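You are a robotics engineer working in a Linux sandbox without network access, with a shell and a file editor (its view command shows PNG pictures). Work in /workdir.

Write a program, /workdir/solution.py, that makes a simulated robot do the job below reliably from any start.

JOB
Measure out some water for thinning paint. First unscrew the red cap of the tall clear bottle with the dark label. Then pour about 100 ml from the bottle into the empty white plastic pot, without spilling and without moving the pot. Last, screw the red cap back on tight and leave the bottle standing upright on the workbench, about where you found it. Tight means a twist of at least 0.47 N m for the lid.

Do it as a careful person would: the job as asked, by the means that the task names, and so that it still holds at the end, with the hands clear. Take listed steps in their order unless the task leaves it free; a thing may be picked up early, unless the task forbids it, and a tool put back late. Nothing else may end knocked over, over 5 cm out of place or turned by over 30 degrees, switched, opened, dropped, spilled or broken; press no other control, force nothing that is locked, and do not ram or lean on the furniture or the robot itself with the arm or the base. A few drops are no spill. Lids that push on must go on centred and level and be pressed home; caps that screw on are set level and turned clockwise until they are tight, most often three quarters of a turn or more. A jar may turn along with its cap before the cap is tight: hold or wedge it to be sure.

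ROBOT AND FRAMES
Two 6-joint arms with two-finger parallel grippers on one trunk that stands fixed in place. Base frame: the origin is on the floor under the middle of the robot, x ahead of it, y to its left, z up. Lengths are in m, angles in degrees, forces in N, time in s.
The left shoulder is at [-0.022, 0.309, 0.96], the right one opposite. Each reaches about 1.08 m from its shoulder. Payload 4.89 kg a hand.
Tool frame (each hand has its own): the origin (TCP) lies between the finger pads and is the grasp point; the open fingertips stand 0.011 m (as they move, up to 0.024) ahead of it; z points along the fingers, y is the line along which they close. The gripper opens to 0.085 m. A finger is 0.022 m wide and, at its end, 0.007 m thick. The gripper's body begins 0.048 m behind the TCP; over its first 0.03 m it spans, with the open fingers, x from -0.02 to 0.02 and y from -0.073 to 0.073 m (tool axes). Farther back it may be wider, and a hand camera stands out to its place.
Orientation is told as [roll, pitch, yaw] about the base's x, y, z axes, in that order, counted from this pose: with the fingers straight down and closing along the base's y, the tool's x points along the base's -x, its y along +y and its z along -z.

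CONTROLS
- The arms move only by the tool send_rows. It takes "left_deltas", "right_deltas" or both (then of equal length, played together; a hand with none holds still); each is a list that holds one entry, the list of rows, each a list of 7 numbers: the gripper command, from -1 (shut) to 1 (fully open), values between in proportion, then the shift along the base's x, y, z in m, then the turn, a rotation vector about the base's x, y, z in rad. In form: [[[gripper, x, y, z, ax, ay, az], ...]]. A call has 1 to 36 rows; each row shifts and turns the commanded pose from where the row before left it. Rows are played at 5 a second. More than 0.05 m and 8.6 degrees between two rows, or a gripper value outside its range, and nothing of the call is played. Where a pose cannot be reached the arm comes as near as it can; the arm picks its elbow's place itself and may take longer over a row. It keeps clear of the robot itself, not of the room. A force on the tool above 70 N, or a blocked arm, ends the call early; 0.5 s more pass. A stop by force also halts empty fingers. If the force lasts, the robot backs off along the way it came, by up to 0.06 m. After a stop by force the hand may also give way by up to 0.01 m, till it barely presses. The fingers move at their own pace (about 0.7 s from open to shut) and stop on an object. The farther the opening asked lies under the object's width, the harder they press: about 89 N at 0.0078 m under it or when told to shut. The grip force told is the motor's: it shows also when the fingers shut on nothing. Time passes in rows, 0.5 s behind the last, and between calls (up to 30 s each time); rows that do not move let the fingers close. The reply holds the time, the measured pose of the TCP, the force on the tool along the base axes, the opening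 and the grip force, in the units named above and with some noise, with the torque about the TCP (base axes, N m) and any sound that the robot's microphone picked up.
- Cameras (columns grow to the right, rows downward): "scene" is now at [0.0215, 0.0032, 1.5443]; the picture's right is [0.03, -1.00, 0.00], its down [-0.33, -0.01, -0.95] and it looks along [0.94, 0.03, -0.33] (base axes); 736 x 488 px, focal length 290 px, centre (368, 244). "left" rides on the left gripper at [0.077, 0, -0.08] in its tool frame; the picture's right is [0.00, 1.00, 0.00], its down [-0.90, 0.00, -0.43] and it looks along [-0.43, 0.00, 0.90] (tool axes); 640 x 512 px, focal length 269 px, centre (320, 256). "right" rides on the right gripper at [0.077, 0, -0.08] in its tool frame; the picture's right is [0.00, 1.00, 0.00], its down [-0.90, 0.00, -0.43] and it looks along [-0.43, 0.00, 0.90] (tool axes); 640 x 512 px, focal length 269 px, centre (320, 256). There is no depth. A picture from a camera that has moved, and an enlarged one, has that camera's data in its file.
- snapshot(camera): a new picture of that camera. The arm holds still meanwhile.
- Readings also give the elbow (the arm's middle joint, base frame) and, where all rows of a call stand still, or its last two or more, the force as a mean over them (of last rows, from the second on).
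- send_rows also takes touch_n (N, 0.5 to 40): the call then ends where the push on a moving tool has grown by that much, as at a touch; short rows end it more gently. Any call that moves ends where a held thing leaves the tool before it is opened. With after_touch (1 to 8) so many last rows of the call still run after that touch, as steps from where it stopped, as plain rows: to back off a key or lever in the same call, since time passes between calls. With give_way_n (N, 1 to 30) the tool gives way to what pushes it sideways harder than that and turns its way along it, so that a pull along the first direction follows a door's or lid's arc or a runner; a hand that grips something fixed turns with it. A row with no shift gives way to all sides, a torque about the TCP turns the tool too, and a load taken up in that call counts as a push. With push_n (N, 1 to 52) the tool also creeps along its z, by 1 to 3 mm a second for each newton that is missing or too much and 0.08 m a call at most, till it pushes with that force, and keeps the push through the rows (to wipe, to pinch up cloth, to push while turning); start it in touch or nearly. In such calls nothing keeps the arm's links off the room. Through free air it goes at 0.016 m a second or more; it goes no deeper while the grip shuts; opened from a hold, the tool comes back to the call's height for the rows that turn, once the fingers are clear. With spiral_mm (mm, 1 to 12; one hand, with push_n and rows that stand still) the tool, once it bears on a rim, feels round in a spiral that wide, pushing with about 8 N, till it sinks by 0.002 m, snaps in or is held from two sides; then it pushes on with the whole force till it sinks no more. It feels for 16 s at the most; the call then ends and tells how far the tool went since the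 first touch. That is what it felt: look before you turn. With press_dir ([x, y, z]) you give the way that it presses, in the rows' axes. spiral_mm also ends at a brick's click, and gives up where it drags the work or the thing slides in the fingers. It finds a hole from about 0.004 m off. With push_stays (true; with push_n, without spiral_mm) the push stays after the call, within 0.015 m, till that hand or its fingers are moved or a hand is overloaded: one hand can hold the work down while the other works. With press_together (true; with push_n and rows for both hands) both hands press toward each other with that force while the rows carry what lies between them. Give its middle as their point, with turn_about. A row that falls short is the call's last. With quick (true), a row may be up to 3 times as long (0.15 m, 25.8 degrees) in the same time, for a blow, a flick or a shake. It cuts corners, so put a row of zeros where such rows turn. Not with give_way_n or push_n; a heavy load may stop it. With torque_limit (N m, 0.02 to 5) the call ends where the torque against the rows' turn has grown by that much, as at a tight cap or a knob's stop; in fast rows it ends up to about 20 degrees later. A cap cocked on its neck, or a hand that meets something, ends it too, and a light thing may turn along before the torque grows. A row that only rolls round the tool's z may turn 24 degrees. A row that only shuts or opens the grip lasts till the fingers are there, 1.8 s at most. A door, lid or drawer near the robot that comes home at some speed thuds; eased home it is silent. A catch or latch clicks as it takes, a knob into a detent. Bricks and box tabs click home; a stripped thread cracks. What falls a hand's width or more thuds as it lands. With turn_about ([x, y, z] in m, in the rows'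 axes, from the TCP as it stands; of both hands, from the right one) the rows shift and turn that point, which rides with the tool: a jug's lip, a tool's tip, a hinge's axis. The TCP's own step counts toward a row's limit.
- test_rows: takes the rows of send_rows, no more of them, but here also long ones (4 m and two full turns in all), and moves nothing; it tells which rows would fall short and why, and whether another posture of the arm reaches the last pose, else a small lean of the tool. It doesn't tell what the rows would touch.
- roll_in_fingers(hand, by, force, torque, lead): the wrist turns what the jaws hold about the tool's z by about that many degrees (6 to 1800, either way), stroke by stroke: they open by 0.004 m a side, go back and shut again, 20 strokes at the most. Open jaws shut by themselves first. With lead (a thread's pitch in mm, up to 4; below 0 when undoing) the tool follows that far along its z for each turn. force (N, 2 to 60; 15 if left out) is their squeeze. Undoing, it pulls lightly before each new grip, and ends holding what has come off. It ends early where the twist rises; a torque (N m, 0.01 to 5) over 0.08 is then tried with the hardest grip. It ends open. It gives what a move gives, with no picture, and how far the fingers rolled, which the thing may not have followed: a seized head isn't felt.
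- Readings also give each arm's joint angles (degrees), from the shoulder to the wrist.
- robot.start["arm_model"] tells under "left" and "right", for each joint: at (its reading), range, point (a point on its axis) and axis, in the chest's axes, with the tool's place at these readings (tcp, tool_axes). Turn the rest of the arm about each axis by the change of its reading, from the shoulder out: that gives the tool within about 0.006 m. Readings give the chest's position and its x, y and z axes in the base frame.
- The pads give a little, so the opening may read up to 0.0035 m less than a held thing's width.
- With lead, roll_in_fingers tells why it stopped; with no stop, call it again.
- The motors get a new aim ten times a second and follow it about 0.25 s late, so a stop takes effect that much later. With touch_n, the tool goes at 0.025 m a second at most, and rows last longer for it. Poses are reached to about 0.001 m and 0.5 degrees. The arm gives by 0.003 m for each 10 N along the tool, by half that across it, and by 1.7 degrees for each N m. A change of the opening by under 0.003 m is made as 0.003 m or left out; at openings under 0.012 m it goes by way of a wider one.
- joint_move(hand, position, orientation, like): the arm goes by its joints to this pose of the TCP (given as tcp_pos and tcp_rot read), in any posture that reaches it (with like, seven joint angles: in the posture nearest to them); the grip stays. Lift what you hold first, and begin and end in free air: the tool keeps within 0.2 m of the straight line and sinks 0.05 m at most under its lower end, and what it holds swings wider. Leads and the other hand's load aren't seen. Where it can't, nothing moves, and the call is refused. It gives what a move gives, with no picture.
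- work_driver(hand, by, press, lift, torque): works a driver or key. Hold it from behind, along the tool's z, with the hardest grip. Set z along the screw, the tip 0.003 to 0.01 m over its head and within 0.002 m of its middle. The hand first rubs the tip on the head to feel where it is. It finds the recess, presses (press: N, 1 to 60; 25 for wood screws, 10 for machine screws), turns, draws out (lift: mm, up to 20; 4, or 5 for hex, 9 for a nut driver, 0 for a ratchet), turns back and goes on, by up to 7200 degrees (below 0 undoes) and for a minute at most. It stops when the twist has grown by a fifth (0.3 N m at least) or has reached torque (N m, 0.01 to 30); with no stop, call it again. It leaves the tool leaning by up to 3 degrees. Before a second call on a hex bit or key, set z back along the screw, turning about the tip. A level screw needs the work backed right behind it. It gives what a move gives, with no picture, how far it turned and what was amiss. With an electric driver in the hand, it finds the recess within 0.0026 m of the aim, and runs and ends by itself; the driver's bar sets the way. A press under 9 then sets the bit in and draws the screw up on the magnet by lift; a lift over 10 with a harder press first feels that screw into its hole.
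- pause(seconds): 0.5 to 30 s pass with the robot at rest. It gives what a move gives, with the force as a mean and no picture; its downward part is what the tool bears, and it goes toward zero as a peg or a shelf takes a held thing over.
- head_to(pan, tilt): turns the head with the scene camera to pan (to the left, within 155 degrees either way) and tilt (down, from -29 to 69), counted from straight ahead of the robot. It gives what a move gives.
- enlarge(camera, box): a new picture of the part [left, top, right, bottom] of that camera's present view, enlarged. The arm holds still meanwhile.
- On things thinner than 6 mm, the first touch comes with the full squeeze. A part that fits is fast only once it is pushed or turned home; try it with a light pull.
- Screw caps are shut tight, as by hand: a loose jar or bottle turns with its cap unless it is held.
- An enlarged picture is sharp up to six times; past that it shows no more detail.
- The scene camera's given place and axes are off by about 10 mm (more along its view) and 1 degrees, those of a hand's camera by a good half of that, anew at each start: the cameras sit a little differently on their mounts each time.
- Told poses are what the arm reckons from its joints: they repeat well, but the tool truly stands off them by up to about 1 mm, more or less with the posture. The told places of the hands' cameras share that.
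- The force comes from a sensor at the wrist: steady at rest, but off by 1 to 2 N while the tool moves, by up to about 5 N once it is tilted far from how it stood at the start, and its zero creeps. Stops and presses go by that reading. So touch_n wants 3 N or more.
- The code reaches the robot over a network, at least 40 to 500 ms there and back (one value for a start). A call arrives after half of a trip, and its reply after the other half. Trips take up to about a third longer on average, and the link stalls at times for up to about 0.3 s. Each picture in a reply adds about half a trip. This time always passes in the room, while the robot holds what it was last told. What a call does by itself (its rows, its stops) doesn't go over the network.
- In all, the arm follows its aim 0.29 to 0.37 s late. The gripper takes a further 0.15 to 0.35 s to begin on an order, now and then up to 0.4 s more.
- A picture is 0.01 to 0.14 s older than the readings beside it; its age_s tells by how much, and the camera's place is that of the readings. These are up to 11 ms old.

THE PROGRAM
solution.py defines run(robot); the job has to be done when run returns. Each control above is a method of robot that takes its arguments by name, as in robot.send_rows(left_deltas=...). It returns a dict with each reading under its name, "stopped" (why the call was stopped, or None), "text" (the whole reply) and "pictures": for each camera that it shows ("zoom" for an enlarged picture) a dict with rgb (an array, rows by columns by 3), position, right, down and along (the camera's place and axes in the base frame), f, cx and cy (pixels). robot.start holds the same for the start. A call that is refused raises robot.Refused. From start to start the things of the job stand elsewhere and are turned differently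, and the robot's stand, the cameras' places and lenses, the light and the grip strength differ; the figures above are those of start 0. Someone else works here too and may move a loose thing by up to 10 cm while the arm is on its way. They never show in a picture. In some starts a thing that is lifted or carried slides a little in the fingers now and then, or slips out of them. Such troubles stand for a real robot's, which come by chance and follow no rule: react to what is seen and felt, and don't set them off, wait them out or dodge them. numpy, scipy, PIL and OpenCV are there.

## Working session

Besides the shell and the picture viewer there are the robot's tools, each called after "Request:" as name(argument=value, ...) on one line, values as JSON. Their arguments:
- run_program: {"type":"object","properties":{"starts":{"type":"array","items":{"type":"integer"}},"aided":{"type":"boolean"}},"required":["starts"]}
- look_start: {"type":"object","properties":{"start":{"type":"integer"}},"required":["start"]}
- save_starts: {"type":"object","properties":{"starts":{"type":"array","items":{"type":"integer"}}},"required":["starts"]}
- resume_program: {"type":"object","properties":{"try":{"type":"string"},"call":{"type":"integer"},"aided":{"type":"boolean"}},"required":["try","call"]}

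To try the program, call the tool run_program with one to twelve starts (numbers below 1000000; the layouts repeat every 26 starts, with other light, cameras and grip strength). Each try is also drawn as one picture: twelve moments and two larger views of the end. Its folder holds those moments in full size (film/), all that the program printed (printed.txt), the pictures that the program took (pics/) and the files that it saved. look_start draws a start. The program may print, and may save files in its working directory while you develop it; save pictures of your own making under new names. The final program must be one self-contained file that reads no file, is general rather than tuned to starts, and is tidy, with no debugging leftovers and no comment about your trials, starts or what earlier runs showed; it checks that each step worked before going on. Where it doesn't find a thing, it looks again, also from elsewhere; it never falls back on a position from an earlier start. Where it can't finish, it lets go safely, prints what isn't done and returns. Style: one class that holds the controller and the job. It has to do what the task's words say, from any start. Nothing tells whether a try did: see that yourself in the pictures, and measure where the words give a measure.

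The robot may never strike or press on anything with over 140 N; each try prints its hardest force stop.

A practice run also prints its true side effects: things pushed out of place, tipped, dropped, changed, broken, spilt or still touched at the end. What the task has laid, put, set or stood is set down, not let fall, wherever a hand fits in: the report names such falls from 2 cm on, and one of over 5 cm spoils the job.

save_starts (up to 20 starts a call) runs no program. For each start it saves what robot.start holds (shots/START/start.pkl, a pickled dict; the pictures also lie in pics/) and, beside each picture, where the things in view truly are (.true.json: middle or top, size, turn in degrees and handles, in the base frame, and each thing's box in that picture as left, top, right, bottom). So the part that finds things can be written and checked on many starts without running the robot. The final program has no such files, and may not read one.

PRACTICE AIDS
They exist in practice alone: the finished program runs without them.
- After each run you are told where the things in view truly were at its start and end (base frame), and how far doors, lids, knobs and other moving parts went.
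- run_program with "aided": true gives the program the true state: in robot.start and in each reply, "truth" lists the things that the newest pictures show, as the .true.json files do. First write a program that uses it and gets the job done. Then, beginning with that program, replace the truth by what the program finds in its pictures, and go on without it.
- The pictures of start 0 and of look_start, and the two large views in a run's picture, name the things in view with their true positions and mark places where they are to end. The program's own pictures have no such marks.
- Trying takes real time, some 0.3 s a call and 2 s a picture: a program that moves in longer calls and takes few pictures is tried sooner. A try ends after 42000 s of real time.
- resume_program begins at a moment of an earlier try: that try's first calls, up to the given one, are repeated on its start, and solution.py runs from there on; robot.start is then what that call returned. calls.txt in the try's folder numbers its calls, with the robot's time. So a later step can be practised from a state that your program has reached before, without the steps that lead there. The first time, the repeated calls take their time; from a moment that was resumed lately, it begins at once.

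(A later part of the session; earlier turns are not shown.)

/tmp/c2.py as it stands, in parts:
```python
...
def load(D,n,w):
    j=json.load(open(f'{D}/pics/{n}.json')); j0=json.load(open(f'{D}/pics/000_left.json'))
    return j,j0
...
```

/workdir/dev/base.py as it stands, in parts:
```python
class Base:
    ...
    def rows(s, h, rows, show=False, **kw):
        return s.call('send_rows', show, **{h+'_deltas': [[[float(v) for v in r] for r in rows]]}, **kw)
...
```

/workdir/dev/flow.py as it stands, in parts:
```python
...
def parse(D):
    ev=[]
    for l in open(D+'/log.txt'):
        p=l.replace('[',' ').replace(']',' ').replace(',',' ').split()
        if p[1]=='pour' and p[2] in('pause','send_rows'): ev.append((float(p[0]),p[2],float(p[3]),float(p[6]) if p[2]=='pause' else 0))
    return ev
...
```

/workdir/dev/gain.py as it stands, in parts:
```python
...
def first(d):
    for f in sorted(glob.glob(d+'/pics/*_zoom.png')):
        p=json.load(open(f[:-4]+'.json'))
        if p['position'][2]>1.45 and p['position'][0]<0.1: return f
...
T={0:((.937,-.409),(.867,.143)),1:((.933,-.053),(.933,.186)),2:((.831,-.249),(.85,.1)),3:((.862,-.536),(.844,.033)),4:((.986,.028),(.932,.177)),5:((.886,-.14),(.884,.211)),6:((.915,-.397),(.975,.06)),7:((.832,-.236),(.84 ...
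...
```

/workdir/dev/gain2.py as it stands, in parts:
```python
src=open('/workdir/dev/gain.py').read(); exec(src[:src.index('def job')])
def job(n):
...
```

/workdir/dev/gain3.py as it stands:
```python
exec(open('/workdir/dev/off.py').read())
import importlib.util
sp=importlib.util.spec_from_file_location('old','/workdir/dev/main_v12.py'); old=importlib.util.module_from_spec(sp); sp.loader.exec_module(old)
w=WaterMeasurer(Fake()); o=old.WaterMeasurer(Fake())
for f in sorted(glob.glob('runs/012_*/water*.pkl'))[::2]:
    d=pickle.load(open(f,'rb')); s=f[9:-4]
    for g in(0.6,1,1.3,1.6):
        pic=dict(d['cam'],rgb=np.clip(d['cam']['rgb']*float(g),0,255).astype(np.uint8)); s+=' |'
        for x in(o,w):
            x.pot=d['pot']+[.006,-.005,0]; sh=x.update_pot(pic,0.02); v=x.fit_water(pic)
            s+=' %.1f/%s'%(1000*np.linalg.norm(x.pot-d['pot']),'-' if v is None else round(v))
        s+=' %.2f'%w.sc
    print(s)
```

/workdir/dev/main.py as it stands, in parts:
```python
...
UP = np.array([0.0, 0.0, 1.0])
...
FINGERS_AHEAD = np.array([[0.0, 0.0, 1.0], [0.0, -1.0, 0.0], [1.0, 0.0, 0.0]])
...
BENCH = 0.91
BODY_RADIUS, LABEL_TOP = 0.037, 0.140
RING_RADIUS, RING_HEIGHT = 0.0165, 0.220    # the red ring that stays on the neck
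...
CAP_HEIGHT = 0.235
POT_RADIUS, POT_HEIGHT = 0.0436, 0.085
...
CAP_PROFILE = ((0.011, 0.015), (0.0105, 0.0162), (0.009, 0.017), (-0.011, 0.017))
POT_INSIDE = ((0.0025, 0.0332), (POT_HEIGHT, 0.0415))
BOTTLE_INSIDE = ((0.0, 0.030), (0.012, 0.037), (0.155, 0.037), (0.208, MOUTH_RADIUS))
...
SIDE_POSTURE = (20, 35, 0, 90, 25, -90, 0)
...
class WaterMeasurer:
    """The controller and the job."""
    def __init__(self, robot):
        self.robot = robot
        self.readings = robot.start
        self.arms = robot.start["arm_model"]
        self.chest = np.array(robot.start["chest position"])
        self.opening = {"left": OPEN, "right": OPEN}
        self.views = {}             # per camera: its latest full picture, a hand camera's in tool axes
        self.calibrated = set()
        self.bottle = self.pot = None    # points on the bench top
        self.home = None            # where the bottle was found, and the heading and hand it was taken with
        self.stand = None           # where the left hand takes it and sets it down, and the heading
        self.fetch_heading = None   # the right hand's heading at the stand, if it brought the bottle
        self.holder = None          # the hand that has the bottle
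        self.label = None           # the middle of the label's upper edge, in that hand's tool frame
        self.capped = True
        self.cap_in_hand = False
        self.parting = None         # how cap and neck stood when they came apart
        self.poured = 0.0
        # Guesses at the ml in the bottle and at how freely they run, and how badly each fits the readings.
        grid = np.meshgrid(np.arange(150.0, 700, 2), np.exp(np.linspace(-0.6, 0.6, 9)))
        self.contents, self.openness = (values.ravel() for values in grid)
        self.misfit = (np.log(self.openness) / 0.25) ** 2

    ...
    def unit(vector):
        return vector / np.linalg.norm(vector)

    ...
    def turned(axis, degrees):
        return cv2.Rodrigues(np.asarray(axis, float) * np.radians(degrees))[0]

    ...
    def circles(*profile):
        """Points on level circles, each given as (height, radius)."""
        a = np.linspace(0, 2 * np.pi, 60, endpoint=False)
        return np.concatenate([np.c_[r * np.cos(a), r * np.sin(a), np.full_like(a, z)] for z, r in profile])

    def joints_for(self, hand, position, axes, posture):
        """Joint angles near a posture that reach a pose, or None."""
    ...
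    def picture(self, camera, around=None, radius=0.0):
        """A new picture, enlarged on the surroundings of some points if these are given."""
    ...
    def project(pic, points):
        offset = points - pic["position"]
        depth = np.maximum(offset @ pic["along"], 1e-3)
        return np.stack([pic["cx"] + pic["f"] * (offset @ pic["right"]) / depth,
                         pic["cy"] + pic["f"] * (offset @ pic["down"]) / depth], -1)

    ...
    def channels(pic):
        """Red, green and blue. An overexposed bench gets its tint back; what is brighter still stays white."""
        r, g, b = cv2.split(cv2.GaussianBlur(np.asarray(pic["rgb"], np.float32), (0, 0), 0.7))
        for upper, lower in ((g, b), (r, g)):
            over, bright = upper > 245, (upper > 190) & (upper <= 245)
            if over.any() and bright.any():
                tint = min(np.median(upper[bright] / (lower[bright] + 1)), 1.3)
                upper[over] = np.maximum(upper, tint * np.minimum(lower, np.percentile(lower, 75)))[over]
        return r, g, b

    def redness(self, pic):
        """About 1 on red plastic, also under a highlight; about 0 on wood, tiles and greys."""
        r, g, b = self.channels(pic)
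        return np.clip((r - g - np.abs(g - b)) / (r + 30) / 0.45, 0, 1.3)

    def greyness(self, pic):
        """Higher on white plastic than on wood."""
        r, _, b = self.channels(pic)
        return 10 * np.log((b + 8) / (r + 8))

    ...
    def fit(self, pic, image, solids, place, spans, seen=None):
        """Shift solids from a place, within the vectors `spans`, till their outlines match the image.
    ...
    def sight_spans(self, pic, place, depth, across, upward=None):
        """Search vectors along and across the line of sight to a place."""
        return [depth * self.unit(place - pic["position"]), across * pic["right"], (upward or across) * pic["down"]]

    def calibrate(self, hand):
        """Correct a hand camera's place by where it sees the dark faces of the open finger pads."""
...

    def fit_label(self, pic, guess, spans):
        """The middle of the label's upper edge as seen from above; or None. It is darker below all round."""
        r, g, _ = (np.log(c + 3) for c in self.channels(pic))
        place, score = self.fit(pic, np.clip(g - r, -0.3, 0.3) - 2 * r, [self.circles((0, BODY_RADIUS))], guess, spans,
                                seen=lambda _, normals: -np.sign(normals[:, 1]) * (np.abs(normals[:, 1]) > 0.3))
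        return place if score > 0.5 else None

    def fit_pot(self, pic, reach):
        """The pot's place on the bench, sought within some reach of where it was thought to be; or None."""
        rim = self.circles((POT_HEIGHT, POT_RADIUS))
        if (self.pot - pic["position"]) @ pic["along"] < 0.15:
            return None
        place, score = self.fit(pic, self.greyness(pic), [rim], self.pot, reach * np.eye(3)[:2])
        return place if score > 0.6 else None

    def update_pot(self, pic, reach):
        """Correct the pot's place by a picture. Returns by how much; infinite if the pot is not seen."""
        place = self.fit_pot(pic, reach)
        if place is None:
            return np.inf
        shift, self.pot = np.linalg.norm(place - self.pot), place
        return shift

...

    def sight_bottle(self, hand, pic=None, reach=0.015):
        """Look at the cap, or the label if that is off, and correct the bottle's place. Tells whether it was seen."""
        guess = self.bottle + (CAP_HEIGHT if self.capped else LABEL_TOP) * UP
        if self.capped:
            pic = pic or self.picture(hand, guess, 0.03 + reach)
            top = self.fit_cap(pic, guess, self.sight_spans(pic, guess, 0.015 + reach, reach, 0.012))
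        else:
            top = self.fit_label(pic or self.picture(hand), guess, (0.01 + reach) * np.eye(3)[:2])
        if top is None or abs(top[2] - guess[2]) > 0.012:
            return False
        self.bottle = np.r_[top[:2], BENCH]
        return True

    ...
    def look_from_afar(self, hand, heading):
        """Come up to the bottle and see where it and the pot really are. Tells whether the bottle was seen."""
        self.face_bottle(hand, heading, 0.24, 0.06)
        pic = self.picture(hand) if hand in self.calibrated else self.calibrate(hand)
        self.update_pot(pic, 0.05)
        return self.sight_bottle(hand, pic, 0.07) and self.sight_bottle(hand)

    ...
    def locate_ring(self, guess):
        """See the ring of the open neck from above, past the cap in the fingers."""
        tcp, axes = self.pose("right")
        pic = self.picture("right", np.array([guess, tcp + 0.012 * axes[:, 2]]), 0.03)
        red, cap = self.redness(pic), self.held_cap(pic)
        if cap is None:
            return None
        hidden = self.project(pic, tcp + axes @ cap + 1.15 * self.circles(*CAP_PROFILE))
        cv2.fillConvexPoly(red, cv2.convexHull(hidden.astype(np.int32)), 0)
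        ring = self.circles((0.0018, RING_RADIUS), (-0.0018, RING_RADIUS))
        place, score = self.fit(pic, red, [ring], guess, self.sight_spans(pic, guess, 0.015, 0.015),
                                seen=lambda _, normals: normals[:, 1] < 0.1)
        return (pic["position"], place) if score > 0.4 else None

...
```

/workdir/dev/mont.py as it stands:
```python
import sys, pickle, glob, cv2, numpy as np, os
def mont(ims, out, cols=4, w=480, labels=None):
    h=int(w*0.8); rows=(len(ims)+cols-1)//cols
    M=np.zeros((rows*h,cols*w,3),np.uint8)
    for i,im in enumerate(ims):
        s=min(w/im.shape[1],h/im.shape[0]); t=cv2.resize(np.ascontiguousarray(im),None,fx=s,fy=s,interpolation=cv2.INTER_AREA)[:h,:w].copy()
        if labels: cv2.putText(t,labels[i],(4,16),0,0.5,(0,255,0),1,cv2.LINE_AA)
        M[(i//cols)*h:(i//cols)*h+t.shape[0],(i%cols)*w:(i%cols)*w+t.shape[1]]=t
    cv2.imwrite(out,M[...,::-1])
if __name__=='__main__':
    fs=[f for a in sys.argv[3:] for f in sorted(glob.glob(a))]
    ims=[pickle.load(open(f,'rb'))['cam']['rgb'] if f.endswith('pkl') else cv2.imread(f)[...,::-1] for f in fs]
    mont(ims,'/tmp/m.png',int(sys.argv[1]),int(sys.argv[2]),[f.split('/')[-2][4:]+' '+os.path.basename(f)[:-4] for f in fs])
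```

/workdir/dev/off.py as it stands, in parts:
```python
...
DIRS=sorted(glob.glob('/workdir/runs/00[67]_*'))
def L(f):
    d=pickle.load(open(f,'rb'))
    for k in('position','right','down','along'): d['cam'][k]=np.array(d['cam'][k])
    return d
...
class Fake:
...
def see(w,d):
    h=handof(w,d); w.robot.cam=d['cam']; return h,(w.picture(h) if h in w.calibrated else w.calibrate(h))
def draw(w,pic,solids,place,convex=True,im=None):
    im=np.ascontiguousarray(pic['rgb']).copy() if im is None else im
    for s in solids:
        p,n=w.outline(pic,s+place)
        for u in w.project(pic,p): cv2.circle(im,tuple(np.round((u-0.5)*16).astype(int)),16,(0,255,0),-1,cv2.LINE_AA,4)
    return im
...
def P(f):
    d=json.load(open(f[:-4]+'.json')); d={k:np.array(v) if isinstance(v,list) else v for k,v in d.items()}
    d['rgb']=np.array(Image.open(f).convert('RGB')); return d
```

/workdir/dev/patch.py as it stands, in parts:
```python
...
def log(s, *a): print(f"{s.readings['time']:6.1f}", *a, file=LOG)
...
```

```bash
cd /workdir; sed -i 's/np.percentile(lower, 75)))\[over\]/np.percentile(lower, 90)))[over]/' dev/main.py; python3 dev/gain3.py; python3 dev/gain2.py | tail -4; cat > /tmp/a.py <<'EOF'
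exec(open('/workdir/dev/off.py').read())
w=WaterMeasurer(Fake()); rows=[]
for f,g in(('runs/012_start5/water149.pkl',1.25),('runs/012_start9/water152.pkl',1.3),('runs/012_start0/water184.pkl',1.3)):
    d=pickle.load(open(f,'rb')); pic=dict(d['cam'],rgb=np.clip(d['cam']['rgb']*float(g),0,255).astype(np.uint8))
    print(np.median(d['cam']['rgb'][:100,:100].reshape(-1,3),0))
    G=w.greyness(pic); G=np.clip((G+4.5)*55,0,255).astype(np.uint8)
    rows.append(np.vstack([cv2.resize(x,(400,320)) for x in(pic['rgb'],np.dstack([G]*3))]))
cv2.imwrite('/tmp/m.png',np.hstack(rows)[...,::-1])
EOF
python3 /tmp/a.py
```

```text
start0/water184 | 0.0/72 0.0/72 0.99 | 0.0/72 0.0/72 0.99 | 0.4/70 7.8/39 0.42 | 7.8/39 7.8/39 0.26
start10/water140 | 0.0/85 0.0/85 0.99 | 0.0/85 0.0/85 0.99 | 0.1/84 0.1/84 0.98 | 0.4/83 7.8/52 0.36
start4/water139 | 0.0/73 0.0/73 0.99 | 0.0/73 0.0/73 0.99 | 0.2/72 0.1/73 0.95 | 7.8/41 7.8/41 0.40
start4/water186 | 0.0/102 0.0/102 0.99 | 0.0/102 0.0/102 0.99 | 0.7/100 0.5/104 0.81 | 7.8/71 7.8/71 0.38
start5/water149 | 0.1/98 0.1/98 0.93 | 0.0/99 0.1/98 0.93 | 7.8/67 7.8/67 0.29 | 7.8/66 7.8/67 0.14
start6/water243 | 0.0/95 0.0/95 0.99 | 0.0/95 0.0/95 0.99 | 0.1/95 0.2/96 0.90 | 7.8/63 7.8/63 0.32
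start9/water152 | 0.1/96 0.1/96 0.81 | 0.0/97 0.0/97 0.85 | 7.8/64 7.8/64 0.46 | 7.8/64 7.8/64 0.29
260 bottle min 0.26 ok 15 false max 0.03 | pot min 0.83 ok 15
280 bottle min 0.21 ok 15 false max 0.02 | pot min 0.81 ok 15
300 bottle min 0.37 ok 15 false max 0.04 | pot min 0.81 ok 15
320 bottle min 0.37 ok 15 false max 0.04 | pot min 0.81 ok 15
[255. 244. 207.]
[242. 225. 196.]
[252. 224. 192.]
```

View /tmp/m.png

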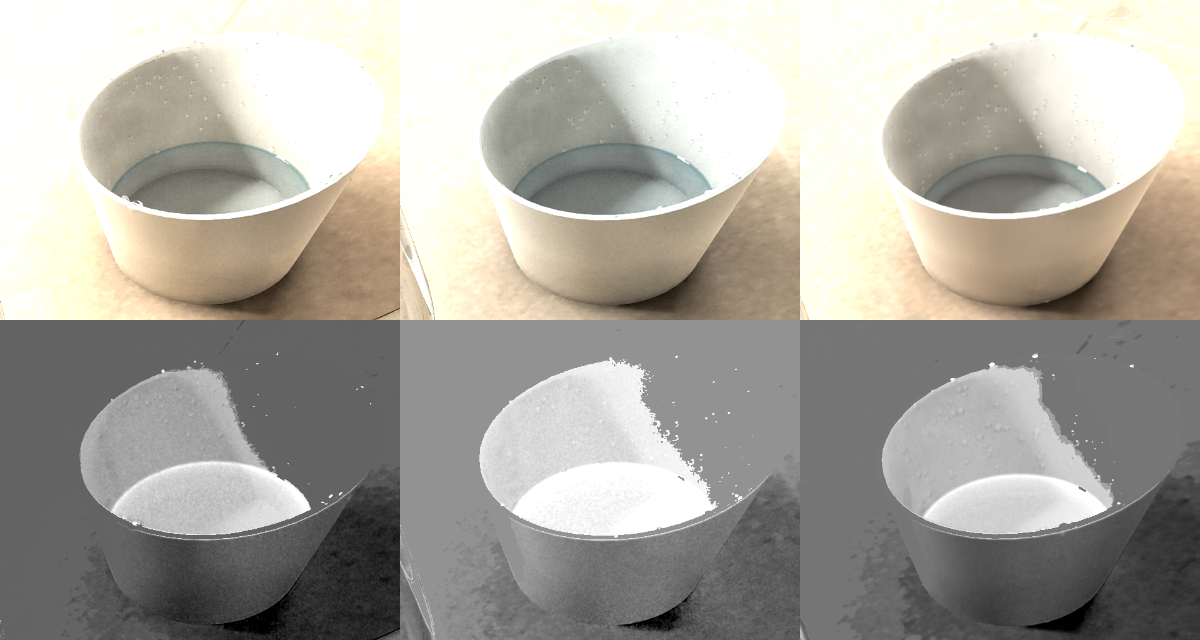

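```bash
cd /workdir; sed -i 's/over, bright = upper > 245, (upper > 190)/over, bright = (upper > 245) \& (b < 250), (upper > 190)/' dev/main.py; cat > dev/gain4.py <<'EOF'
exec(open('/workdir/dev/off.py').read())
import importlib.util
sp=importlib.util.spec_from_file_location('old','/workdir/dev/main_v12.py'); old=importlib.util.module_from_spec(sp); sp.loader.exec_module(old)
src=open('/workdir/dev/gain.py').read(); exec(src[src.index('T={'):src.index('def job')])
w=WaterMeasurer(Fake()); o=old.WaterMeasurer(Fake()); seen=set()
for d in sorted(glob.glob('runs/01[124]_*')):
    n=int(d.split('start')[1]); pot=np.r_[T[n][1],BENCH]
    for f in sorted(glob.glob(d+'/pics/*_zoom.png')):
        p=json.load(open(f[:-4]+'.json')); e=np.array(p['position'])-pot
        if n not in seen and abs(e[2]-.262)<.01 and abs(np.hypot(*e[:2])-.285)<.02:
            pic0=P(f); seen.add(n); w.pot=pot; ref=w.fit_pot(pic0,0.03); s='%2d g=%d'%(n,np.percentile(pic0['rgb'][...,1],85))
            for g in(1,1.15,1.3,1.45):
                pic=dict(pic0,rgb=np.clip(pic0['rgb']*float(g),0,255).astype(np.uint8)); s+=' |'
                for x in(o,w):
                    x.pot=pot+[.02,-.015,0]; r=x.fit_pot(pic,0.05); s+='  - ' if r is None else ' %.1f'%(1000*np.linalg.norm(r-ref))
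                s+=' %.2f'%w.sc
            print(s)
EOF
python3 dev/gain4.py;  python3 dev/gain3.py | cut -c1-100; python3 dev/gain2.py | tail -3
```

```text
12 g=132 |  -   -  -0.00 |  -   -  0.00 |  -   -  0.00 |  -   -  -0.00
13 g=236 |  -   -  0.47 |  -   -  0.36 |  -   -  0.33 |  -   -  0.20
 2 g=160 |  -   -  0.00 |  -   -  0.00 |  -   -  0.00 |  -   -  -0.00
 3 g=124 |  -   -  0.00 |  -   -  0.00 |  -   -  -0.00 |  -   -  0.00
 5 g=247 | 0.7 0.0 0.97 |  -  0.9 0.80 |  -   -  0.33 |  -   -  0.27
 0 g=181 | 0.0 0.0 0.99 | 0.0 0.0 0.99 | 0.2 0.1 0.99 | 0.6 0.1 0.91
10 g=184 | 0.1 0.1 0.99 | 0.2 0.1 0.99 | 0.6 0.1 0.97 | 0.9 1.0 0.82
 4 g=116 |  -   -  0.06 |  -   -  0.06 |  -   -  0.08 |  -   -  0.08
 6 g=191 | 0.0 0.0 0.99 | 0.0 0.0 0.99 | 0.0 0.2 0.99 | 0.2 0.0 0.92
 9 g=207 | 0.0 0.0 0.99 | 0.1 0.1 0.99 | 0.3 0.2 0.91 |  -   -  0.22
11 g=192 |  -   -  0.21 |  -   -  0.21 |  -   -  0.21 |  -   -  0.21
15 g=252 | 0.1 0.1 0.87 |  -   -  0.53 |  -   -  0.25 |  -   -  0.17
 8 g=203 | 0.0 0.0 0.99 | 0.1 0.1 0.99 | 0.4 0.4 0.83 |  -  0.5 0.63
start0/water184 | 0.0/72 0.0/72 0.99 | 0.0/72 0.0/72 0.99 | 0.4/70 0.3/70 0.78 | 7.8/39 7.8/39 0.35
start10/water140 | 0.0/85 0.0/85 0.99 | 0.0/85 0.0/85 0.99 | 0.1/84 0.1/84 0.98 | 0.4/83 0.4/83 0.75
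start4/water139 | 0.0/73 0.0/73 0.99 | 0.0/73 0.0/73 0.99 | 0.2/72 0.1/73 0.97 | 7.8/41 7.8/41 0.46
start4/water186 | 0.0/102 0.0/102 0.99 | 0.0/102 0.0/102 0.99 | 0.7/100 0.9/99 0.97 | 7.8/71 7.8/71 
start5/water149 | 0.1/98 0.1/98 0.93 | 0.0/99 0.1/98 0.93 | 7.8/67 7.8/67 0.42 | 7.8/66 7.8/67 0.30
start6/water243 | 0.0/95 0.0/95 0.99 | 0.0/95 0.0/95 0.99 | 0.1/95 0.0/95 0.95 | 7.8/63 7.8/63 0.33
start9/water152 | 0.1/96 0.1/96 0.81 | 0.0/97 0.0/97 0.85 | 7.8/64 7.8/64 0.43 | 7.8/64 7.8/64 0.30
280 bottle min 0.21 ok 15 false max 0.02 | pot min 0.81 ok 15
300 bottle min 0.25 ok 15 false max 0.04 | pot min 0.77 ok 14
320 bottle min 0.22 ok 15 false max 0.04 | pot min 0.63 ok 5
```

```bash
cd /workdir; cat > dev/potpics.py <<'EOF'
exec(open('/workdir/dev/off.py').read())
src=open('/workdir/dev/gain.py').read(); exec(src[src.index('T={'):src.index('def job')])
w=WaterMeasurer(Fake()); out={}
for d in sorted(glob.glob('runs/01[0124]_*')):
    n=int(d.split('start')[1]); pot=np.r_[T[n][1],BENCH]
    for f in sorted(glob.glob(d+'/pics/*_zoom.png')):
        p=json.load(open(f[:-4]+'.json')); e=np.array(p['position'])-pot
        if n not in out and abs(e[2]-.262)<.01 and abs(np.hypot(*e[:2])-.285)<.03:
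            pic0=P(f); w.pot=pot; ref=w.fit_pot(pic0,0.03)
            if ref is not None: out[n]=(f,ref); print(n,int(np.percentile(pic0['rgb'][...,1],85)),round(float(w.sc),2),end='; ')
pickle.dump(out,open('dev/potpics.pkl','wb'))
rows=[]
for n in(15,5):
    for g in(1,1.2):
        pic=P(out[n][0]); pic['rgb']=np.clip(pic['rgb']*float(g),0,255).astype(np.uint8)
        G=w.greyness(pic); G=np.clip((G+4.5)*55,0,255).astype(np.uint8)
        rows.append(np.vstack([cv2.resize(x,(300,240)) for x in(pic['rgb'],np.dstack([G]*3))]))
cv2.imwrite('/tmp/m.png',np.hstack(rows)[...,::-1])
EOF
python3 dev/potpics.py
```

```text
2 224 0.96; 3 205 0.66; 5 247 0.96; 0 181 0.99; 10 184 0.99; 4 198 0.99; 6 191 0.99; 9 207 0.99; 11 205 0.95; 15 252 0.87; 8 203 0.99; 
```

View /tmp/m.png

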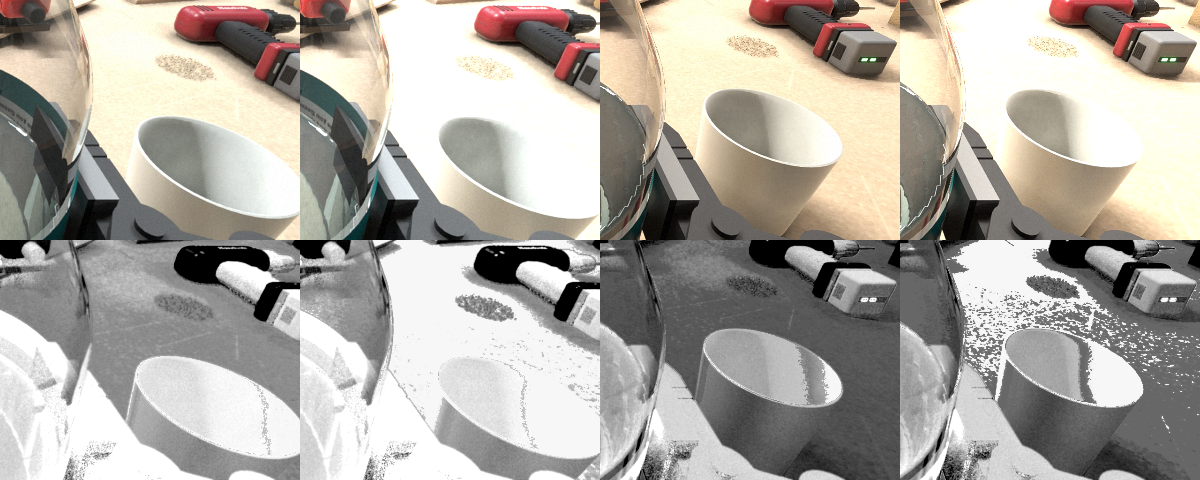

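```bash
cd /workdir; cat > dev/gain4.py <<'EOF'
exec(open('/workdir/dev/off.py').read())
w=WaterMeasurer(Fake()); out=pickle.load(open('dev/potpics.pkl','rb')); rim=w.circles((POT_HEIGHT,POT_RADIUS))
items=[(n,P(f),ref) for n,(f,ref) in out.items() if n in(15,5,2,9,11,3)]
for f in ('runs/012_start5/water149.pkl','runs/012_start9/water152.pkl'):
    d=pickle.load(open(f,'rb')); items.append((f[14:15]+'w',d['cam'],d['pot']))
for n,pic0,ref in items:
    s='%2s'%n
    for g in(1,1.08,1.16,1.3,1.5):
        pic=dict(pic0,rgb=np.clip(pic0['rgb']*float(g),0,255).astype(np.uint8)); s+=' |'; guess=ref+[.015,-.012,0]; sp=0.05*np.eye(3)[:2]
        r,sc=w.fit(pic,w.greyness(pic),[rim],guess,sp); s+=' %.0f/%.2f'%(1000*np.linalg.norm(r-ref),sc)
        r,sc=w.fit(pic,-6*np.log(w.channels(pic)[2]+8),[rim],guess,sp,seen=lambda _,n:-np.sign(n[:,1])); s+=' %.0f/%.2f'%(1000*np.linalg.norm(r-ref),sc)
    print(s.replace('0.','.'))
EOF
python3 dev/gain4.py
```

```text
 2 | 0/.96 2/.26 | 0/.93 2/.26 | 0/.77 41/.25 | 0/.88 32/.24 | 57/.25 41/.22
 3 | 0/.66 27/.33 | 1/.60 27/.33 | 3/.59 27/.34 | 1/.63 32/.34 | 61/.40 32/.35
 5 | 0/.97 1/.57 | 1/.80 1/.58 | 1/.80 1/.57 | 81/.33 1/.54 | 87/.21 40/.21
 9 | 0/.99 1/.60 | 0/.99 1/.57 | 0/.99 1/.55 | 0/.91 1/.56 | 55/.22 1/.49
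11 | 0/.95 1/.78 | 0/.96 1/.78 | 0/.96 1/.73 | 1/.76 1/.69 | 97/.24 1/.61
15 | 0/.87 28/.26 | 1/.72 27/.23 | 1/.44 27/.23 | 78/.26 26/.24 | 95/.18 26/.22
5w | 0/.93 2/.63 | 0/.92 2/.62 | 0/.88 2/.60 | 1/.41 2/.51 | 51/.12 27/.12
9w | 0/.84 1/.74 | 0/.73 1/.73 | 0/.62 1/.69 | 1/.44 1/.59 | 78/.10 25/.18
```

```bash
cd /workdir; grep "fit fit_pot" runs/01[1-4]_*/log.txt | awk '$NF<0.85' | sed 's/runs\///; s/\/log.txt//; s/fit fit_pot//' | tr -s ' ' | cut -c1-80 | head -40; python3 -c "
import pickle; print(pickle.load(open('dev/potpics.pkl','rb'))[3])"
```

```text
011_start12: 13.5 [968.1 207. 910. ] moved [60.1 39. 0. ] 0.05
011_start12: 125.8 [900.9 163. 910. ] moved [6.8 0.9 0. ] 0.76
011_start13: 12.0 [783.8 184.5 910. ] moved [ 43.7 -13.5 0. ] 0.15
011_start2: 127.3 [877.5 121.3 910. ] moved [26.9 19. 0. ] 0.74
011_start3: 15.4 [786. 119.1 910. ] moved [-62. 62.1 0. ] 0.03
011_start5: 11.0 [909.8 188.1 910. ] moved [ 21.8 -35.9 0. ] 0.17
011_start6: 12.5 [973.4 45.1 910. ] moved [-6.6 -2.9 0. ] 0.41
012_start0: 13.6 [875.9 140.1 910. ] moved [-8.1 23.1 0. ] 0.07
012_start0: 194.6 [886.1 117.4 910. ] moved [ 21.1 -24. 0. ] 0.82
012_start10: 11.3 [837.8 223.9 910. ] moved [-14.2 -12.1 0. ] 0.57
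012_start10: 96.5 [860.2 239. 910. ] moved [27.2 18.2 0. ] 0.49
012_start10: 103.3 [860.3 238.7 910. ] moved [27.3 17.9 0. ] 0.49
012_start10: 144.5 [860.3 238.9 910. ] moved [27.3 18.5 0. ] 0.49
012_start10: 150.9 [851.4 237.6 910. ] moved [18.5 17.2 0. ] 0.46
012_start4: 11.1 [935. 180.1 910. ] moved [31. 6.1 0. ] 0.75
012_start5: 11.1 [915.2 197.1 910. ] moved [ 27.2 -26.9 0. ] 0.21
012_start6: 12.5 [988.1 -0.9 910. ] moved [ 12.1 -48.9 0. ] 0.27
012_start9: 85.8 [819.6 10.2 910. ] moved [10.4 0.3 0. ] 0.73
012_start9: 91.6 [819.5 10.2 910. ] moved [10.3 0.3 0. ] 0.7
012_start9: 129.7 [819.6 10.2 910. ] moved [10.6 0.3 0. ] 0.73
012_start9: 135.1 [819.5 10.1 910. ] moved [10.6 0.3 0. ] 0.72
012_start9: 152.4 [808.3 10.4 910. ] moved [-0.6 0.6 0. ] 0.83
014_start11: 14.6 [932.9 243.4 910. ] moved [ 4.9 -10.6 0. ] 0.72
014_start11: 131.6 [832.6 163.9 910. ] moved [-36.3 -6. 0. ] 0.12
014_start13: 12.0 [784.2 185.4 910. ] moved [ 44.2 -12.6 0. ] 0.23
014_start15: 122.1 [939.5 166.1 910. ] moved [ 35.1 -10.2 0. ] 0.84
014_start5: 11.0 [909.8 188.1 910. ] moved [ 21.8 -35.9 0. ] 0.17
014_start7: 10.7 [861.5 201.1 910. ] moved [ 37.5 -22.9 0. ] 0.41
014_start7: 92.0 [847.2 281.2 910. ] moved [ 23.2 -37.8 0. ] 0.1
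014_start8: 21.8 [871.3 141.4 910. ] moved [ 63.3 -34.6 0. ] 0.3
014_start8: 138.2 [788.1 265.8 910. ] moved [-42.4 -5.6 0. ] 0.83
014_start8: 143.8 [788.1 265.8 910. ] moved [-42.4 -5.7 0. ] 0.81
('runs/011_start3/pics/114_zoom.png', array([0.8567691 , 0.01651997, 0.91      ]))
```

```bash
cd /workdir; sed -i 's/return place if score > 0.6 else None/return place if score > 0.55 else None/' dev/main.py; for d in runs/008_start{0,3,5,8}; do grep -A3 "fit_ring_face" $d/log.txt | grep -E "fit_ring_face|grasp" | cut -c1-100; done; grep -n -A9 "def fit_ring_face" runs/008_start0/solution.py; grep -A1 "204.9" runs/012_start6/log.txt | cut -c1-100; grep "fit fit_label" runs/014_start{5,13}/log.txt | tail -4 | cut -c1-120
```

```text
 143.8    fit fit_ring_face [ 730.2  317.3 1187.9] moved [ 4.3  0.7 13.1] 0.77
 189.0    fit fit_ring_face [ 883.7 -144.6 1129.3] moved [-1.6 -0.4 -0.7] 0.82
 194.7 grasp (left,-25) -> True B[889, -147, 1032]t0y-130 P[867, 143, 953]t0y-51 L[519, -320, 1239]t
 219.0    fit fit_ring_face [ 732.6  322.9 1178.4] moved [7.8 0.6 3. ] 0.81
 259.4    fit fit_ring_face [ 890.5 -148.6 1129.1] moved [ 5.2 -4.4 -0.9] 0.83
 265.6 grasp (left,-25) -> True B[896, -151, 1032]t0y-130 P[867, 143, 953]t0y-51 L[519, -320, 1239]t
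 284.8    fit fit_ring_face [ 577.5 -107.9 1169.6] moved [ 7.9 -8.  14.4] 0.79
 297.5    fit fit_ring_face [ 573.8 -104.1 1170.1] moved [ 7.1 -7.1 15. ] 0.8
 171.7    fit fit_ring_face [ 713.6  210.3 1187.6] moved [ 9.  -0.1 13.3] 0.15
 214.6    fit fit_ring_face [ 845.4 -198.4 1130.2] moved [-3.7  2.3  0.2] 0.88
 221.3 grasp (left,-30) -> True B[851, -202, 1032]t0y16 P[844, 33, 953]t0y-20 L[524, -323, 1242]t0y1
 243.0    fit fit_ring_face [ 577.3 -109.1 1164.4] moved [ 8.1 -8.5  9.3] 0.57
 258.3    fit fit_ring_face [ 573.3 -103.2 1164.5] moved [ 7.4 -7.6 10. ] 0.58
  99.6    fit fit_ring_face [ 753.5  403.5 1185.3] moved [ 4.7 -0.3 10.4] 0.82
 132.3    fit fit_ring_face [ 882.6 -139.9 1130.7] moved [-4.1  0.3  0.7] 0.85
 137.6 grasp (left,-25) -> True B[888, -143, 1032]t0y-17 P[884, 211, 953]t0y157 L[522, -322, 1235]t0
 155.9    fit fit_ring_face [ 578.5 -110.  1168.2] moved [  8.6 -10.3  13.4] 0.84
 167.3    fit fit_ring_face [ 573.1 -104.3 1169.4] moved [ 7.6 -9.5 14.5] 0.84
 137.1    fit fit_ring_face [ 693.4  448.9 1187.1] moved [ 1.5 -0.1 13.5] 0.79
 170.7    fit fit_ring_face [ 784.7    9.6 1131. ] moved [-6.1  2.7  1. ] 0.84
 175.5 grasp (left,-20) -> True B[790, 7, 1032]t0y-24 P[831, 268, 953]t0y-170 L[519, -319, 1238]t0y1
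 197.7    fit fit_ring_face [ 701.2  450.4 1189. ] moved [ 8.9 -0.4 14. ] 0.8
 229.4    fit fit_ring_face [ 789.1    8.1 1130.9] moved [-1.6  1.2  0.9] 0.84
 234.4 grasp (left,-20) -> True B[794, 5, 1032]t0y-24 P[831, 268, 953]t0y-170 L[519, -319, 1238]t0y1
 251.5    fit fit_ring_face [ 577.2 -109.3 1169.6] moved [ 6.9 -8.6 14.7] 0.82
 263.1    fit fit_ring_face [ 573.9 -104.7 1169.9] moved [ 6.2 -7.7 15.4] 0.82
 297.3    fit fit_ring_face [ 572.7 -103.5 1168.2] moved [ 5.4 -6.8 15. ] 0.82
346:    def fit_ring_face(self, pic, guess, spans, upright=UP):
347-        """The middle of the neck's ring as seen from the side; or None."""
348-        toward = pic["position"] - guess
349-        toward = toward - upright * (toward @ upright)
350-        a = np.linspace(-1, 1, 25)[:, None] * np.arccos(RING_RADIUS / np.linalg.norm(toward))
351-        arc = RING_RADIUS * (np.cos(a) * self.unit(toward) + np.sin(a) * np.cross(upright, self.unit(toward)))
352-        loop = np.r_[arc + 0.0018 * upright, arc[::-1] - 0.0018 * upright]
353-        place, score = self.fit(pic, self.redness(pic), [loop], guess, spans, convex=False)
354-        return place if score > 0.35 else None
355-
 204.9    fit fit_label [ 931.8  -84.  1050. ] moved [ 3.8 -1.8  0. ] 0.83
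 210.3 grasp (left,-20) -> True B[932, -83, 1032]t0y-64 P[975, 60, 953]t0y-123 L[520, -320, 1234]t1y
runs/014_start13/log.txt: 150.4    fit fit_label [ 569.6 -100.9 1091.1] moved [-0.3 -0.  16.2] 0.93
runs/014_start13/log.txt: 160.0    fit fit_label [ 569.7 -101.1 1090.9] moved [-0.2 -0.1 16. ] 0.93
runs/014_start13/log.txt: 171.2    fit fit_label [ 751.7  -43.8 1050. ] moved [ 1.8 -1.3  0. ] 0.46
runs/014_start13/log.txt: 173.1    fit fit_label [ 788.1  -70.  1050. ] moved [ 38.3 -27.5   0. ] 0.47
```

```bash
cd /workdir; python3 - <<'EOF'
p='dev/main.py'; s=open(p).read()
def rep(a,b,n=1):
    global s
    assert s.count(a)==n,(s.count(a),a)
    s=s.replace(a,b)
def between(a,b,new):
    global s
    i=s.index(a); j=s.index(b,i); s=s[:i]+new+s[j:]
rep('''POT_INSIDE = ((0.0025''','''RING_PROFILE = ((0.0018, RING_RADIUS), (-0.0018, RING_RADIUS))
POT_INSIDE = ((0.0025''')
rep('''    def fit_label(self, pic, guess, spans):''','''    def fit_ring(self, pic, guess, spans):
        """The middle of the ring on the open neck, as seen from the side; or None."""
        place, score = self.fit(pic, self.redness(pic), [self.circles(*RING_PROFILE)], guess, spans)
        return place if score > 0.4 else None

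    def fit_label(self, pic, guess, spans):''')
between('    def sight_bottle(','        if top is None or abs','''    def sight_bottle(self, hand, reach=0.015):
        """Correct the standing bottle's place by its cap, or its ring if it is open. Tells whether it was seen."""
        height, fit = (CAP_HEIGHT, self.fit_cap) if self.capped else (RING_HEIGHT, self.fit_ring)
        guess = self.bottle + height * UP
        pic = self.picture(hand, guess, 0.03 + reach)
        top = fit(pic, guess, self.sight_spans(pic, guess, 0.015 + reach, reach, 0.012))
''')
rep('''        pic = self.picture(hand) if hand in self.calibrated else self.calibrate(hand)
        self.update_pot(pic, 0.05)
        return self.sight_bottle(hand, pic, 0.07) and self.sight_bottle(hand)''','''        self.update_pot(self.picture(hand) if hand in self.calibrated else self.calibrate(hand), 0.05)
        return self.sight_bottle(hand, 0.07) and self.sight_bottle(hand)''')
rep('''        ring = self.circles((0.0018, RING_RADIUS), (-0.0018, RING_RADIUS))
        place, score = self.fit(pic, red, [ring], guess, self.sight_spans(pic, guess, 0.015, 0.015),
                                seen=lambda _, normals: normals[:, 1] < 0.1)''','''        spans = self.sight_spans(pic, guess, 0.015, 0.015)
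        place, score = self.fit(pic, red, [self.circles(*RING_PROFILE)], guess, spans,
                                seen=lambda _, normals: normals[:, 1] < 0.1)''')
open(p,'w').write(s)
EOF
cat > /tmp/a.py <<'EOF'
exec(open('/workdir/dev/off.py').read())
w=WaterMeasurer(Fake()); rng=np.random.default_rng(0)
R={'008_start0':[(883.7,-144.6),(890.5,-148.6)],'008_start3':[(845.4,-198.4)],'008_start5':[(882.6,-139.9)],'008_start8':[(784.7,9.6),(789.1,8.1)],'014_start13':[(749,-42)]}
for d,ps in R.items():
  for f in sorted(glob.glob(f'runs/{d}/pics/*.png')):
    pic=P(f)
    for p in ps[:1]:
        c=np.r_[np.array(p)/1000,BENCH+RING_HEIGHT]; e=pic['position']-c
        if -.005<e[2]<.05 and .17<np.hypot(*e[:2])<.34 and int(os.path.basename(f)[:3])>70 and 0<w.project(pic,c)[0]<640 and abs(pic['right'][2])<.05 and pic['along'][1]<0:
            o=[]
            for reach in(.015,.015,.07,.07):
                g=c+np.r_[rng.uniform(-.7,.7,2)*reach,0]; r=w.fit_ring(pic,g,w.sight_spans(pic,g,.015+reach,reach,.012)); o.append(f'{None if r is None else np.round(1000*(r-c))} {w.sc:.2f}')
            print(d,os.path.basename(f),*o)
st=Fake.start
for x in(.75,.8,.87,.95,1.0):
    print(x,[(p,[w.joints_for('right',np.array([x,-.28,.98]),w.turned([0,1,0],p)@FINGERS_AHEAD,post) is not None for post in(SIDE_POSTURE,(20,10,0,70,80,90,-160),(20,10,0,70,80,90,200))]) for p in(85,55,40)])
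print(st['arm_model']['right']['range'])
EOF
python3 /tmp/a.py | sed 's/False/0/g; s/True/1/g'
```

```text
008_start0 113_zoom.png [ 28. -12.  -3.] 0.81 [ 23. -10.  -3.] 0.80 [ 30. -13.  -3.] 0.81 [ 28. -12.  -3.] 0.81
008_start0 160_zoom.png [ 32. -15.  -3.] 0.80 [ 37. -17.  -4.] 0.81 [ 38. -18.  -4.] 0.81 [ 39. -18.  -4.] 0.81
008_start3 115_zoom.png [-7.  2. 10.] 0.88 [-7.  1. 10.] 0.88 [-7.  1. 10.] 0.88 [-7.  1. 10.] 0.88
008_start5 077_zoom.png [24. -8. -1.] 0.83 [ 32. -10.  -2.] 0.82 [ 33. -11.  -2.] 0.82 [ 23. -13.  -2.] 0.81
008_start5 139_zoom.png [18. -3. -1.] 0.81 [32. -8. -2.] 0.81 [-5.  5.  6.] 0.49 [31. -8.  5.] 0.46
008_start8 103_zoom.png [17. -4.  0.] 0.83 [18. -4.  0.] 0.83 [20. -5.  0.] 0.83 [18. -4.  0.] 0.83
008_start8 143_zoom.png [23. -6.  0.] 0.83 [23. -6.  0.] 0.83 [24. -6.  0.] 0.83 [21. -5.  0.] 0.83
014_start13 112_left.png [-4.  1.  7.] 0.87 [-4.  0.  7.] 0.87 [-4.  0.  7.] 0.87 [-5.  1.  7.] 0.87
014_start13 114_left.png [ 51. -24.   0.] 0.76 [ 39. -20.   2.] 0.77 [ 98. -44.  -5.] 0.72 [ 28. -15.   3.] 0.78
0.75 [(85, [0, 0, 0]), (55, [1, 0, 0]), (40, [1, 0, 0])]
0.8 [(85, [0, 0, 0]), (55, [1, 0, 0]), (40, [1, 0, 0])]
0.87 [(85, [0, 0, 0]), (55, [1, 0, 0]), (40, [1, 0, 0])]
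0.95 [(85, [0, 0, 0]), (55, [0, 0, 0]), (40, [1, 0, 0])]
1.0 [(85, [0, 0, 0]), (55, [0, 0, 0]), (40, [0, 0, 0])]
[[-170.0, 170.0], [-95.0, 112.0], [0.0, 0.0], [2.0, 164.0], [-66.0, 273.0], [-170.0, 170.0], [-175.0, 175.0]]
```

```bash
cd /workdir; ls runs/007_start5/*.pkl | xargs -n1 basename | tr '\n' ' '; cat > dev/lab.py <<'EOF'
exec(open('/workdir/dev/off.py').read())
rng=np.random.default_rng(0); items=[]
for D in DIRS:
    w=WaterMeasurer(Fake())
    for f in sorted(glob.glob(D+'/d??_*.pkl')):
        d=L(f); 
        if 'r' not in d or d['cam']['rgb'].shape[:2]!=(512,640) or d['cam']['f']>300: continue
        t=[x for x in (d.get('truth') or d['r'].get('truth') or []) if x['name'].startswith('deion')]
        if not t: continue
        c=np.r_[t[0]['centre'][:2],BENCH]; e=d['cam']['position']-c
        if abs(t[0]['centre'][2]-1.031)<.002 and .17<np.hypot(*e[:2])<.36 and .2<e[2]<.28:
            h,pic=see(w,d); items.append((os.path.basename(D)[4:]+os.path.basename(f)[:3],pic,c,np.hypot(*e[:2])))
for n in('112','114'):
    pic=P(f'runs/014_start13/pics/{n}_left.png'); pic['position']=pic['position']+[0,0,.003]; c=np.array([.749,-.042,BENCH]); items.append(('13/'+n,pic,c,np.hypot(*(pic['position']-c)[:2])))
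pickle.dump(items,open('dev/lab.pkl','wb')); print(len(items),sorted(round(i[3],2) for i in items))
EOF
python3 dev/lab.py
```

```text
d01_survey.pkl d02_surveyZ.pkl d03_far.pkl d04_farZ.pkl d05_near.pkl d06_nearZ.pkl d07_held.pkl d08_air.pkl d09_capfar.pkl d10_capfarZ.pkl d11_air.pkl d12_capnear.pkl d13_capoff.pkl d14_capoffZ.pkl d15_off.pkl d16_offZ.pkl d17_caplift.pkl d18_cappark.pkl d19_open.pkl d20_pot.pkl d21_potZ.pkl d22_pot.pkl d23_potZ.pkl d24_tilted.pkl d25_back.pkl d26_backZ.pkl d27_neck.pkl d28_neckZ.pkl d29_capon.pkl d30_caponZ.pkl d31_screwed.pkl d32_end.pkl Traceback (most recent call last):
  File "/workdir/dev/lab.py", line 8, in <module>
    t=[x for x in (d.get('truth') or d['r'].get('truth') or []) if x['name'].startswith('deion')]
                                                                   ~^^^^^^^^
TypeError: string indices must be integers, not 'str'
```

```bash
cd /workdir; python3 - <<'EOF'
import pickle
d=pickle.load(open('runs/007_start5/d05_near.pkl','rb')); print(d.keys(), type(d['truth']), str(d['truth'])[:200])
EOF
sed -i "s/t=\[x for x in .*/t=[v for k,v in d['truth'].items() if k.startswith('dei')]/" dev/lab.py; python3 dev/lab.py 2>&1 | tail -3
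```

```text
dict_keys(['cam', 'truth', 'seen', 'r']) <class 'dict'> {'deionised water bottle': {'name': 'deionised water bottle', 'centre': [0.886, -0.14, 1.031], 'size': [0.076, 0.076, 0.243], 'yaw': -23.0, 'tilt': 0, 'foot_top_z': [0.91, 1.153]}, 'mixing pot': {'nam
27 [np.float64(0.17), np.float64(0.17), np.float64(0.17), np.float64(0.17), np.float64(0.17), np.float64(0.19), np.float64(0.32), np.float64(0.32), np.float64(0.32), np.float64(0.32), np.float64(0.32), np.float64(0.32), np.float64(0.32), np.float64(0.32), np.float64(0.32), np.float64(0.32), np.float64(0.32), np.float64(0.32), np.float64(0.32), np.float64(0.32), np.float64(0.32), np.float64(0.32), np.float64(0.32), np.float64(0.32), np.float64(0.32), np.float64(0.32), np.float64(0.32)]
```

```bash
cd /workdir; sed -i 's/\.17<np.hypot/.15<np.hypot/' dev/lab.py; python3 dev/lab.py | cut -c1-3; cat > /tmp/a.py <<'EOF'
exec(open('/workdir/dev/off.py').read())
items=pickle.load(open('dev/lab.pkl','rb')); w=WaterMeasurer(Fake())
def image(pic,kind):
    r,g,b=(np.log(c+3) for c in w.channels(pic))
    if kind==0: return np.clip(g-r,-.3,.3)-2*r
    if kind==1: return 5*np.clip(b-r,-.5,0.1)-r
    if kind==2: return 8*np.clip(b-r,-.5,0.1)
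for kind in(0,1,2):
  for bottom in(.018,.022):
    rng=np.random.default_rng(0); E=[]
    for name,pic,c,dist in items:
        reach=.025 if dist<.25 else .08
        g=c+np.r_[rng.uniform(-.7,.7,2)*reach,0]
        r,sc=w.fit(pic,image(pic,kind),[w.circles((bottom,BODY_RADIUS),(LABEL_TOP,BODY_RADIUS))],g,reach*np.eye(3)[:2])
        u=w.unit((c-pic['position'])*[1,1,0]); off=c+0.09*np.cross(u,UP)*rng.choice([-1,1])
        _,s2=w.fit(pic,image(pic,kind),[w.circles((bottom,BODY_RADIUS),(LABEL_TOP,BODY_RADIUS))],off,.025*np.eye(3)[:2])
        E.append([dist,1000*(r-c)@u,1000*(r-c)@np.cross(u,UP),sc,s2])
    E=np.array(E)
    print(kind,bottom,*['%s n%d depth %.1f sd %.1f max %.0f side max %.1f score min %.2f false %.2f |'%(t,len(e),e[:,1].mean(),e[:,1].std(),np.abs(e[:,1]).max(),np.abs(e[:,2]).max(),e[:,3].min(),e[:,4].max()) for t,e in(('near',E[E[:,0]<.25]),('far',E[E[:,0]>.25]))])
EOF
python3 /tmp/a.py
```

```text
42 
0 0.018 near n21 depth 4.2 sd 3.6 max 16 side max 6.5 score min 0.60 false 0.30 | far n21 depth 11.5 sd 17.8 max 67 side max 9.5 score min 0.63 false 0.32 |
0 0.022 near n21 depth 1.9 sd 3.6 max 14 side max 6.5 score min 0.60 false 0.29 | far n21 depth 6.7 sd 17.1 max 71 side max 9.5 score min 0.59 false 0.33 |
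1 0.018 near n21 depth 3.6 sd 3.9 max 14 side max 2.7 score min 0.56 false 0.22 | far n21 depth 6.4 sd 7.2 max 28 side max 3.8 score min 0.63 false 0.24 |
1 0.022 near n21 depth 2.9 sd 3.8 max 11 side max 2.1 score min 0.54 false 0.26 | far n21 depth 6.4 sd 10.3 max 44 side max 6.0 score min 0.61 false 0.23 |
2 0.018 near n21 depth 5.2 sd 5.9 max 15 side max 3.8 score min 0.37 false 0.29 | far n21 depth 14.2 sd 8.2 max 27 side max 6.6 score min 0.42 false 0.24 |
2 0.022 near n21 depth 5.8 sd 4.5 max 12 side max 3.4 score min 0.33 false 0.25 | far n21 depth 11.8 sd 4.2 max 24 side max 6.4 score min 0.49 false 0.23 |
```

```bash
cd /workdir; cat > /tmp/a.py <<'EOF'
exec(open('/workdir/dev/off.py').read())
items=pickle.load(open('dev/lab.pkl','rb')); w=WaterMeasurer(Fake())
def image(pic,kind):
    r,g,b=(np.log(c+3) for c in w.channels(pic))
    if kind==0: return np.clip(g-r,-.3,.3)-2*r
    if kind==1: return 5*np.clip(b-r,-.5,0.1)-r
    if kind==2: return 4*np.clip(g-r,-.3,.3)-r
top=[w.circles((LABEL_TOP,BODY_RADIUS))]; body=[w.circles((.02,BODY_RADIUS),(LABEL_TOP,BODY_RADIUS))]
below=lambda _, n: -np.sign(n[:, 1]) * (np.abs(n[:, 1]) > 0.3)
def both(p,n):
    s=below(p,n); s[72:]=1; return s
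for mode in('top','both'):
  for kind in(0,1,2):
    rng=np.random.default_rng(0); E=[]
    for name,pic,c,dist in items:
        reach=.025 if dist<.25 else .08
        g=c+np.r_[rng.uniform(-.7,.7,2)*reach,0]; im=image(pic,kind)
        F=(lambda g,reach: w.fit(pic,im,top,g,reach*np.eye(3)[:2],seen=below)) if mode=='top' else (lambda g,reach: w.fit(pic,im,top+body,g,reach*np.eye(3)[:2],seen=both))
        r,sc=F(g,reach)
        u=w.unit((c-pic['position'])*[1,1,0]); off=c+0.11*np.cross(u,UP)*rng.choice([-1,1])
        _,s2=F(off,.025)
        E.append([dist,1000*(r-c)@u,1000*(r-c)@np.cross(u,UP),sc,s2])
    E=np.array(E)
    print(mode,kind,*['%s depth %.1f sd %.1f max %.0f side max %.1f score min %.2f false %.2f |'%(t,e[:,1].mean(),e[:,1].std(),np.abs(e[:,1]).max(),np.abs(e[:,2]).max(),e[:,3].min(),e[:,4].max()) for t,e in(('near',E[E[:,0]<.25]),('far',E[E[:,0]>.25]))])
EOF
python3 /tmp/a.py
```

```text
top 0 near depth 1.5 sd 2.3 max 9 side max 1.9 score min 0.44 false 0.54 | far depth 15.2 sd 35.6 max 128 side max 80.0 score min 0.34 false 0.68 |
top 1 near depth 1.5 sd 2.2 max 9 side max 2.7 score min 0.38 false 0.37 | far depth 2.7 sd 7.3 max 31 side max 3.2 score min 0.69 false 0.54 |
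top 2 near depth 1.4 sd 2.3 max 9 side max 1.9 score min 0.44 false 0.40 | far depth 2.4 sd 6.4 max 26 side max 3.3 score min 0.62 false 0.49 |
both 0 near depth 2.0 sd 2.8 max 13 side max 6.2 score min 0.48 false 0.34 | far depth 12.2 sd 27.7 max 109 side max 10.7 score min 0.52 false 0.38 |
both 1 near depth 1.6 sd 2.1 max 9 side max 2.1 score min 0.41 false 0.28 | far depth 2.9 sd 6.5 max 27 side max 3.7 score min 0.70 false 0.34 |
both 2 near depth 1.9 sd 2.4 max 11 side max 3.8 score min 0.43 false 0.31 | far depth 3.2 sd 5.9 max 26 side max 3.9 score min 0.62 false 0.30 |
```

```bash
cd /workdir; cat >> /tmp/a.py <<'EOF'
rng=np.random.default_rng(0); ims=[]; R=[]
for name,pic,c,dist in items:
    if dist>.25: continue
    g=c+np.r_[rng.uniform(-.7,.7,2)*.025,0]; im=image(pic,1)
    r,sc=w.fit(pic,im,top+body,g,.025*np.eye(3)[:2],seen=both); u=w.unit((c-pic['position'])*[1,1,0]); R.append((sc,1000*(r-c)@u,name,draw(w,pic,top+body,r)[130:440,220:420],im[130:440,220:420]))
R.sort(key=lambda x:x[0]); print([(round(float(a),2),round(b)) for a,b,*_ in R])
pick=R[:4]+[max(R,key=lambda x:abs(x[1]))]; print([p[2] for p in pick])
cv2.imwrite('/tmp/m.png',np.vstack([np.hstack([p[3] for p in pick]),np.hstack([np.dstack([np.clip((p[4]+8)*45,0,255).astype(np.uint8)]*3) for p in pick])])[...,::-1])
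EOF
sed -i "s/for mode in('top','both'):/for mode in():/" /tmp/a.py; python3 /tmp/a.py
```

```text
[(0.41, 9), (0.73, -1), (0.76, 2), (0.78, 3), (0.79, 0), (0.79, 1), (0.8, 4), (0.81, 3), (0.81, 2), (0.81, 0), (0.82, 0), (0.83, 2), (0.83, 1), (0.83, -1), (0.84, 0), (0.85, 2), (0.85, 0), (0.85, 1), (0.86, 1), (0.87, 1), (0.89, 2)]
['13/112', 'start3d10', 'start5d05', 'start10d05', '13/112']
```

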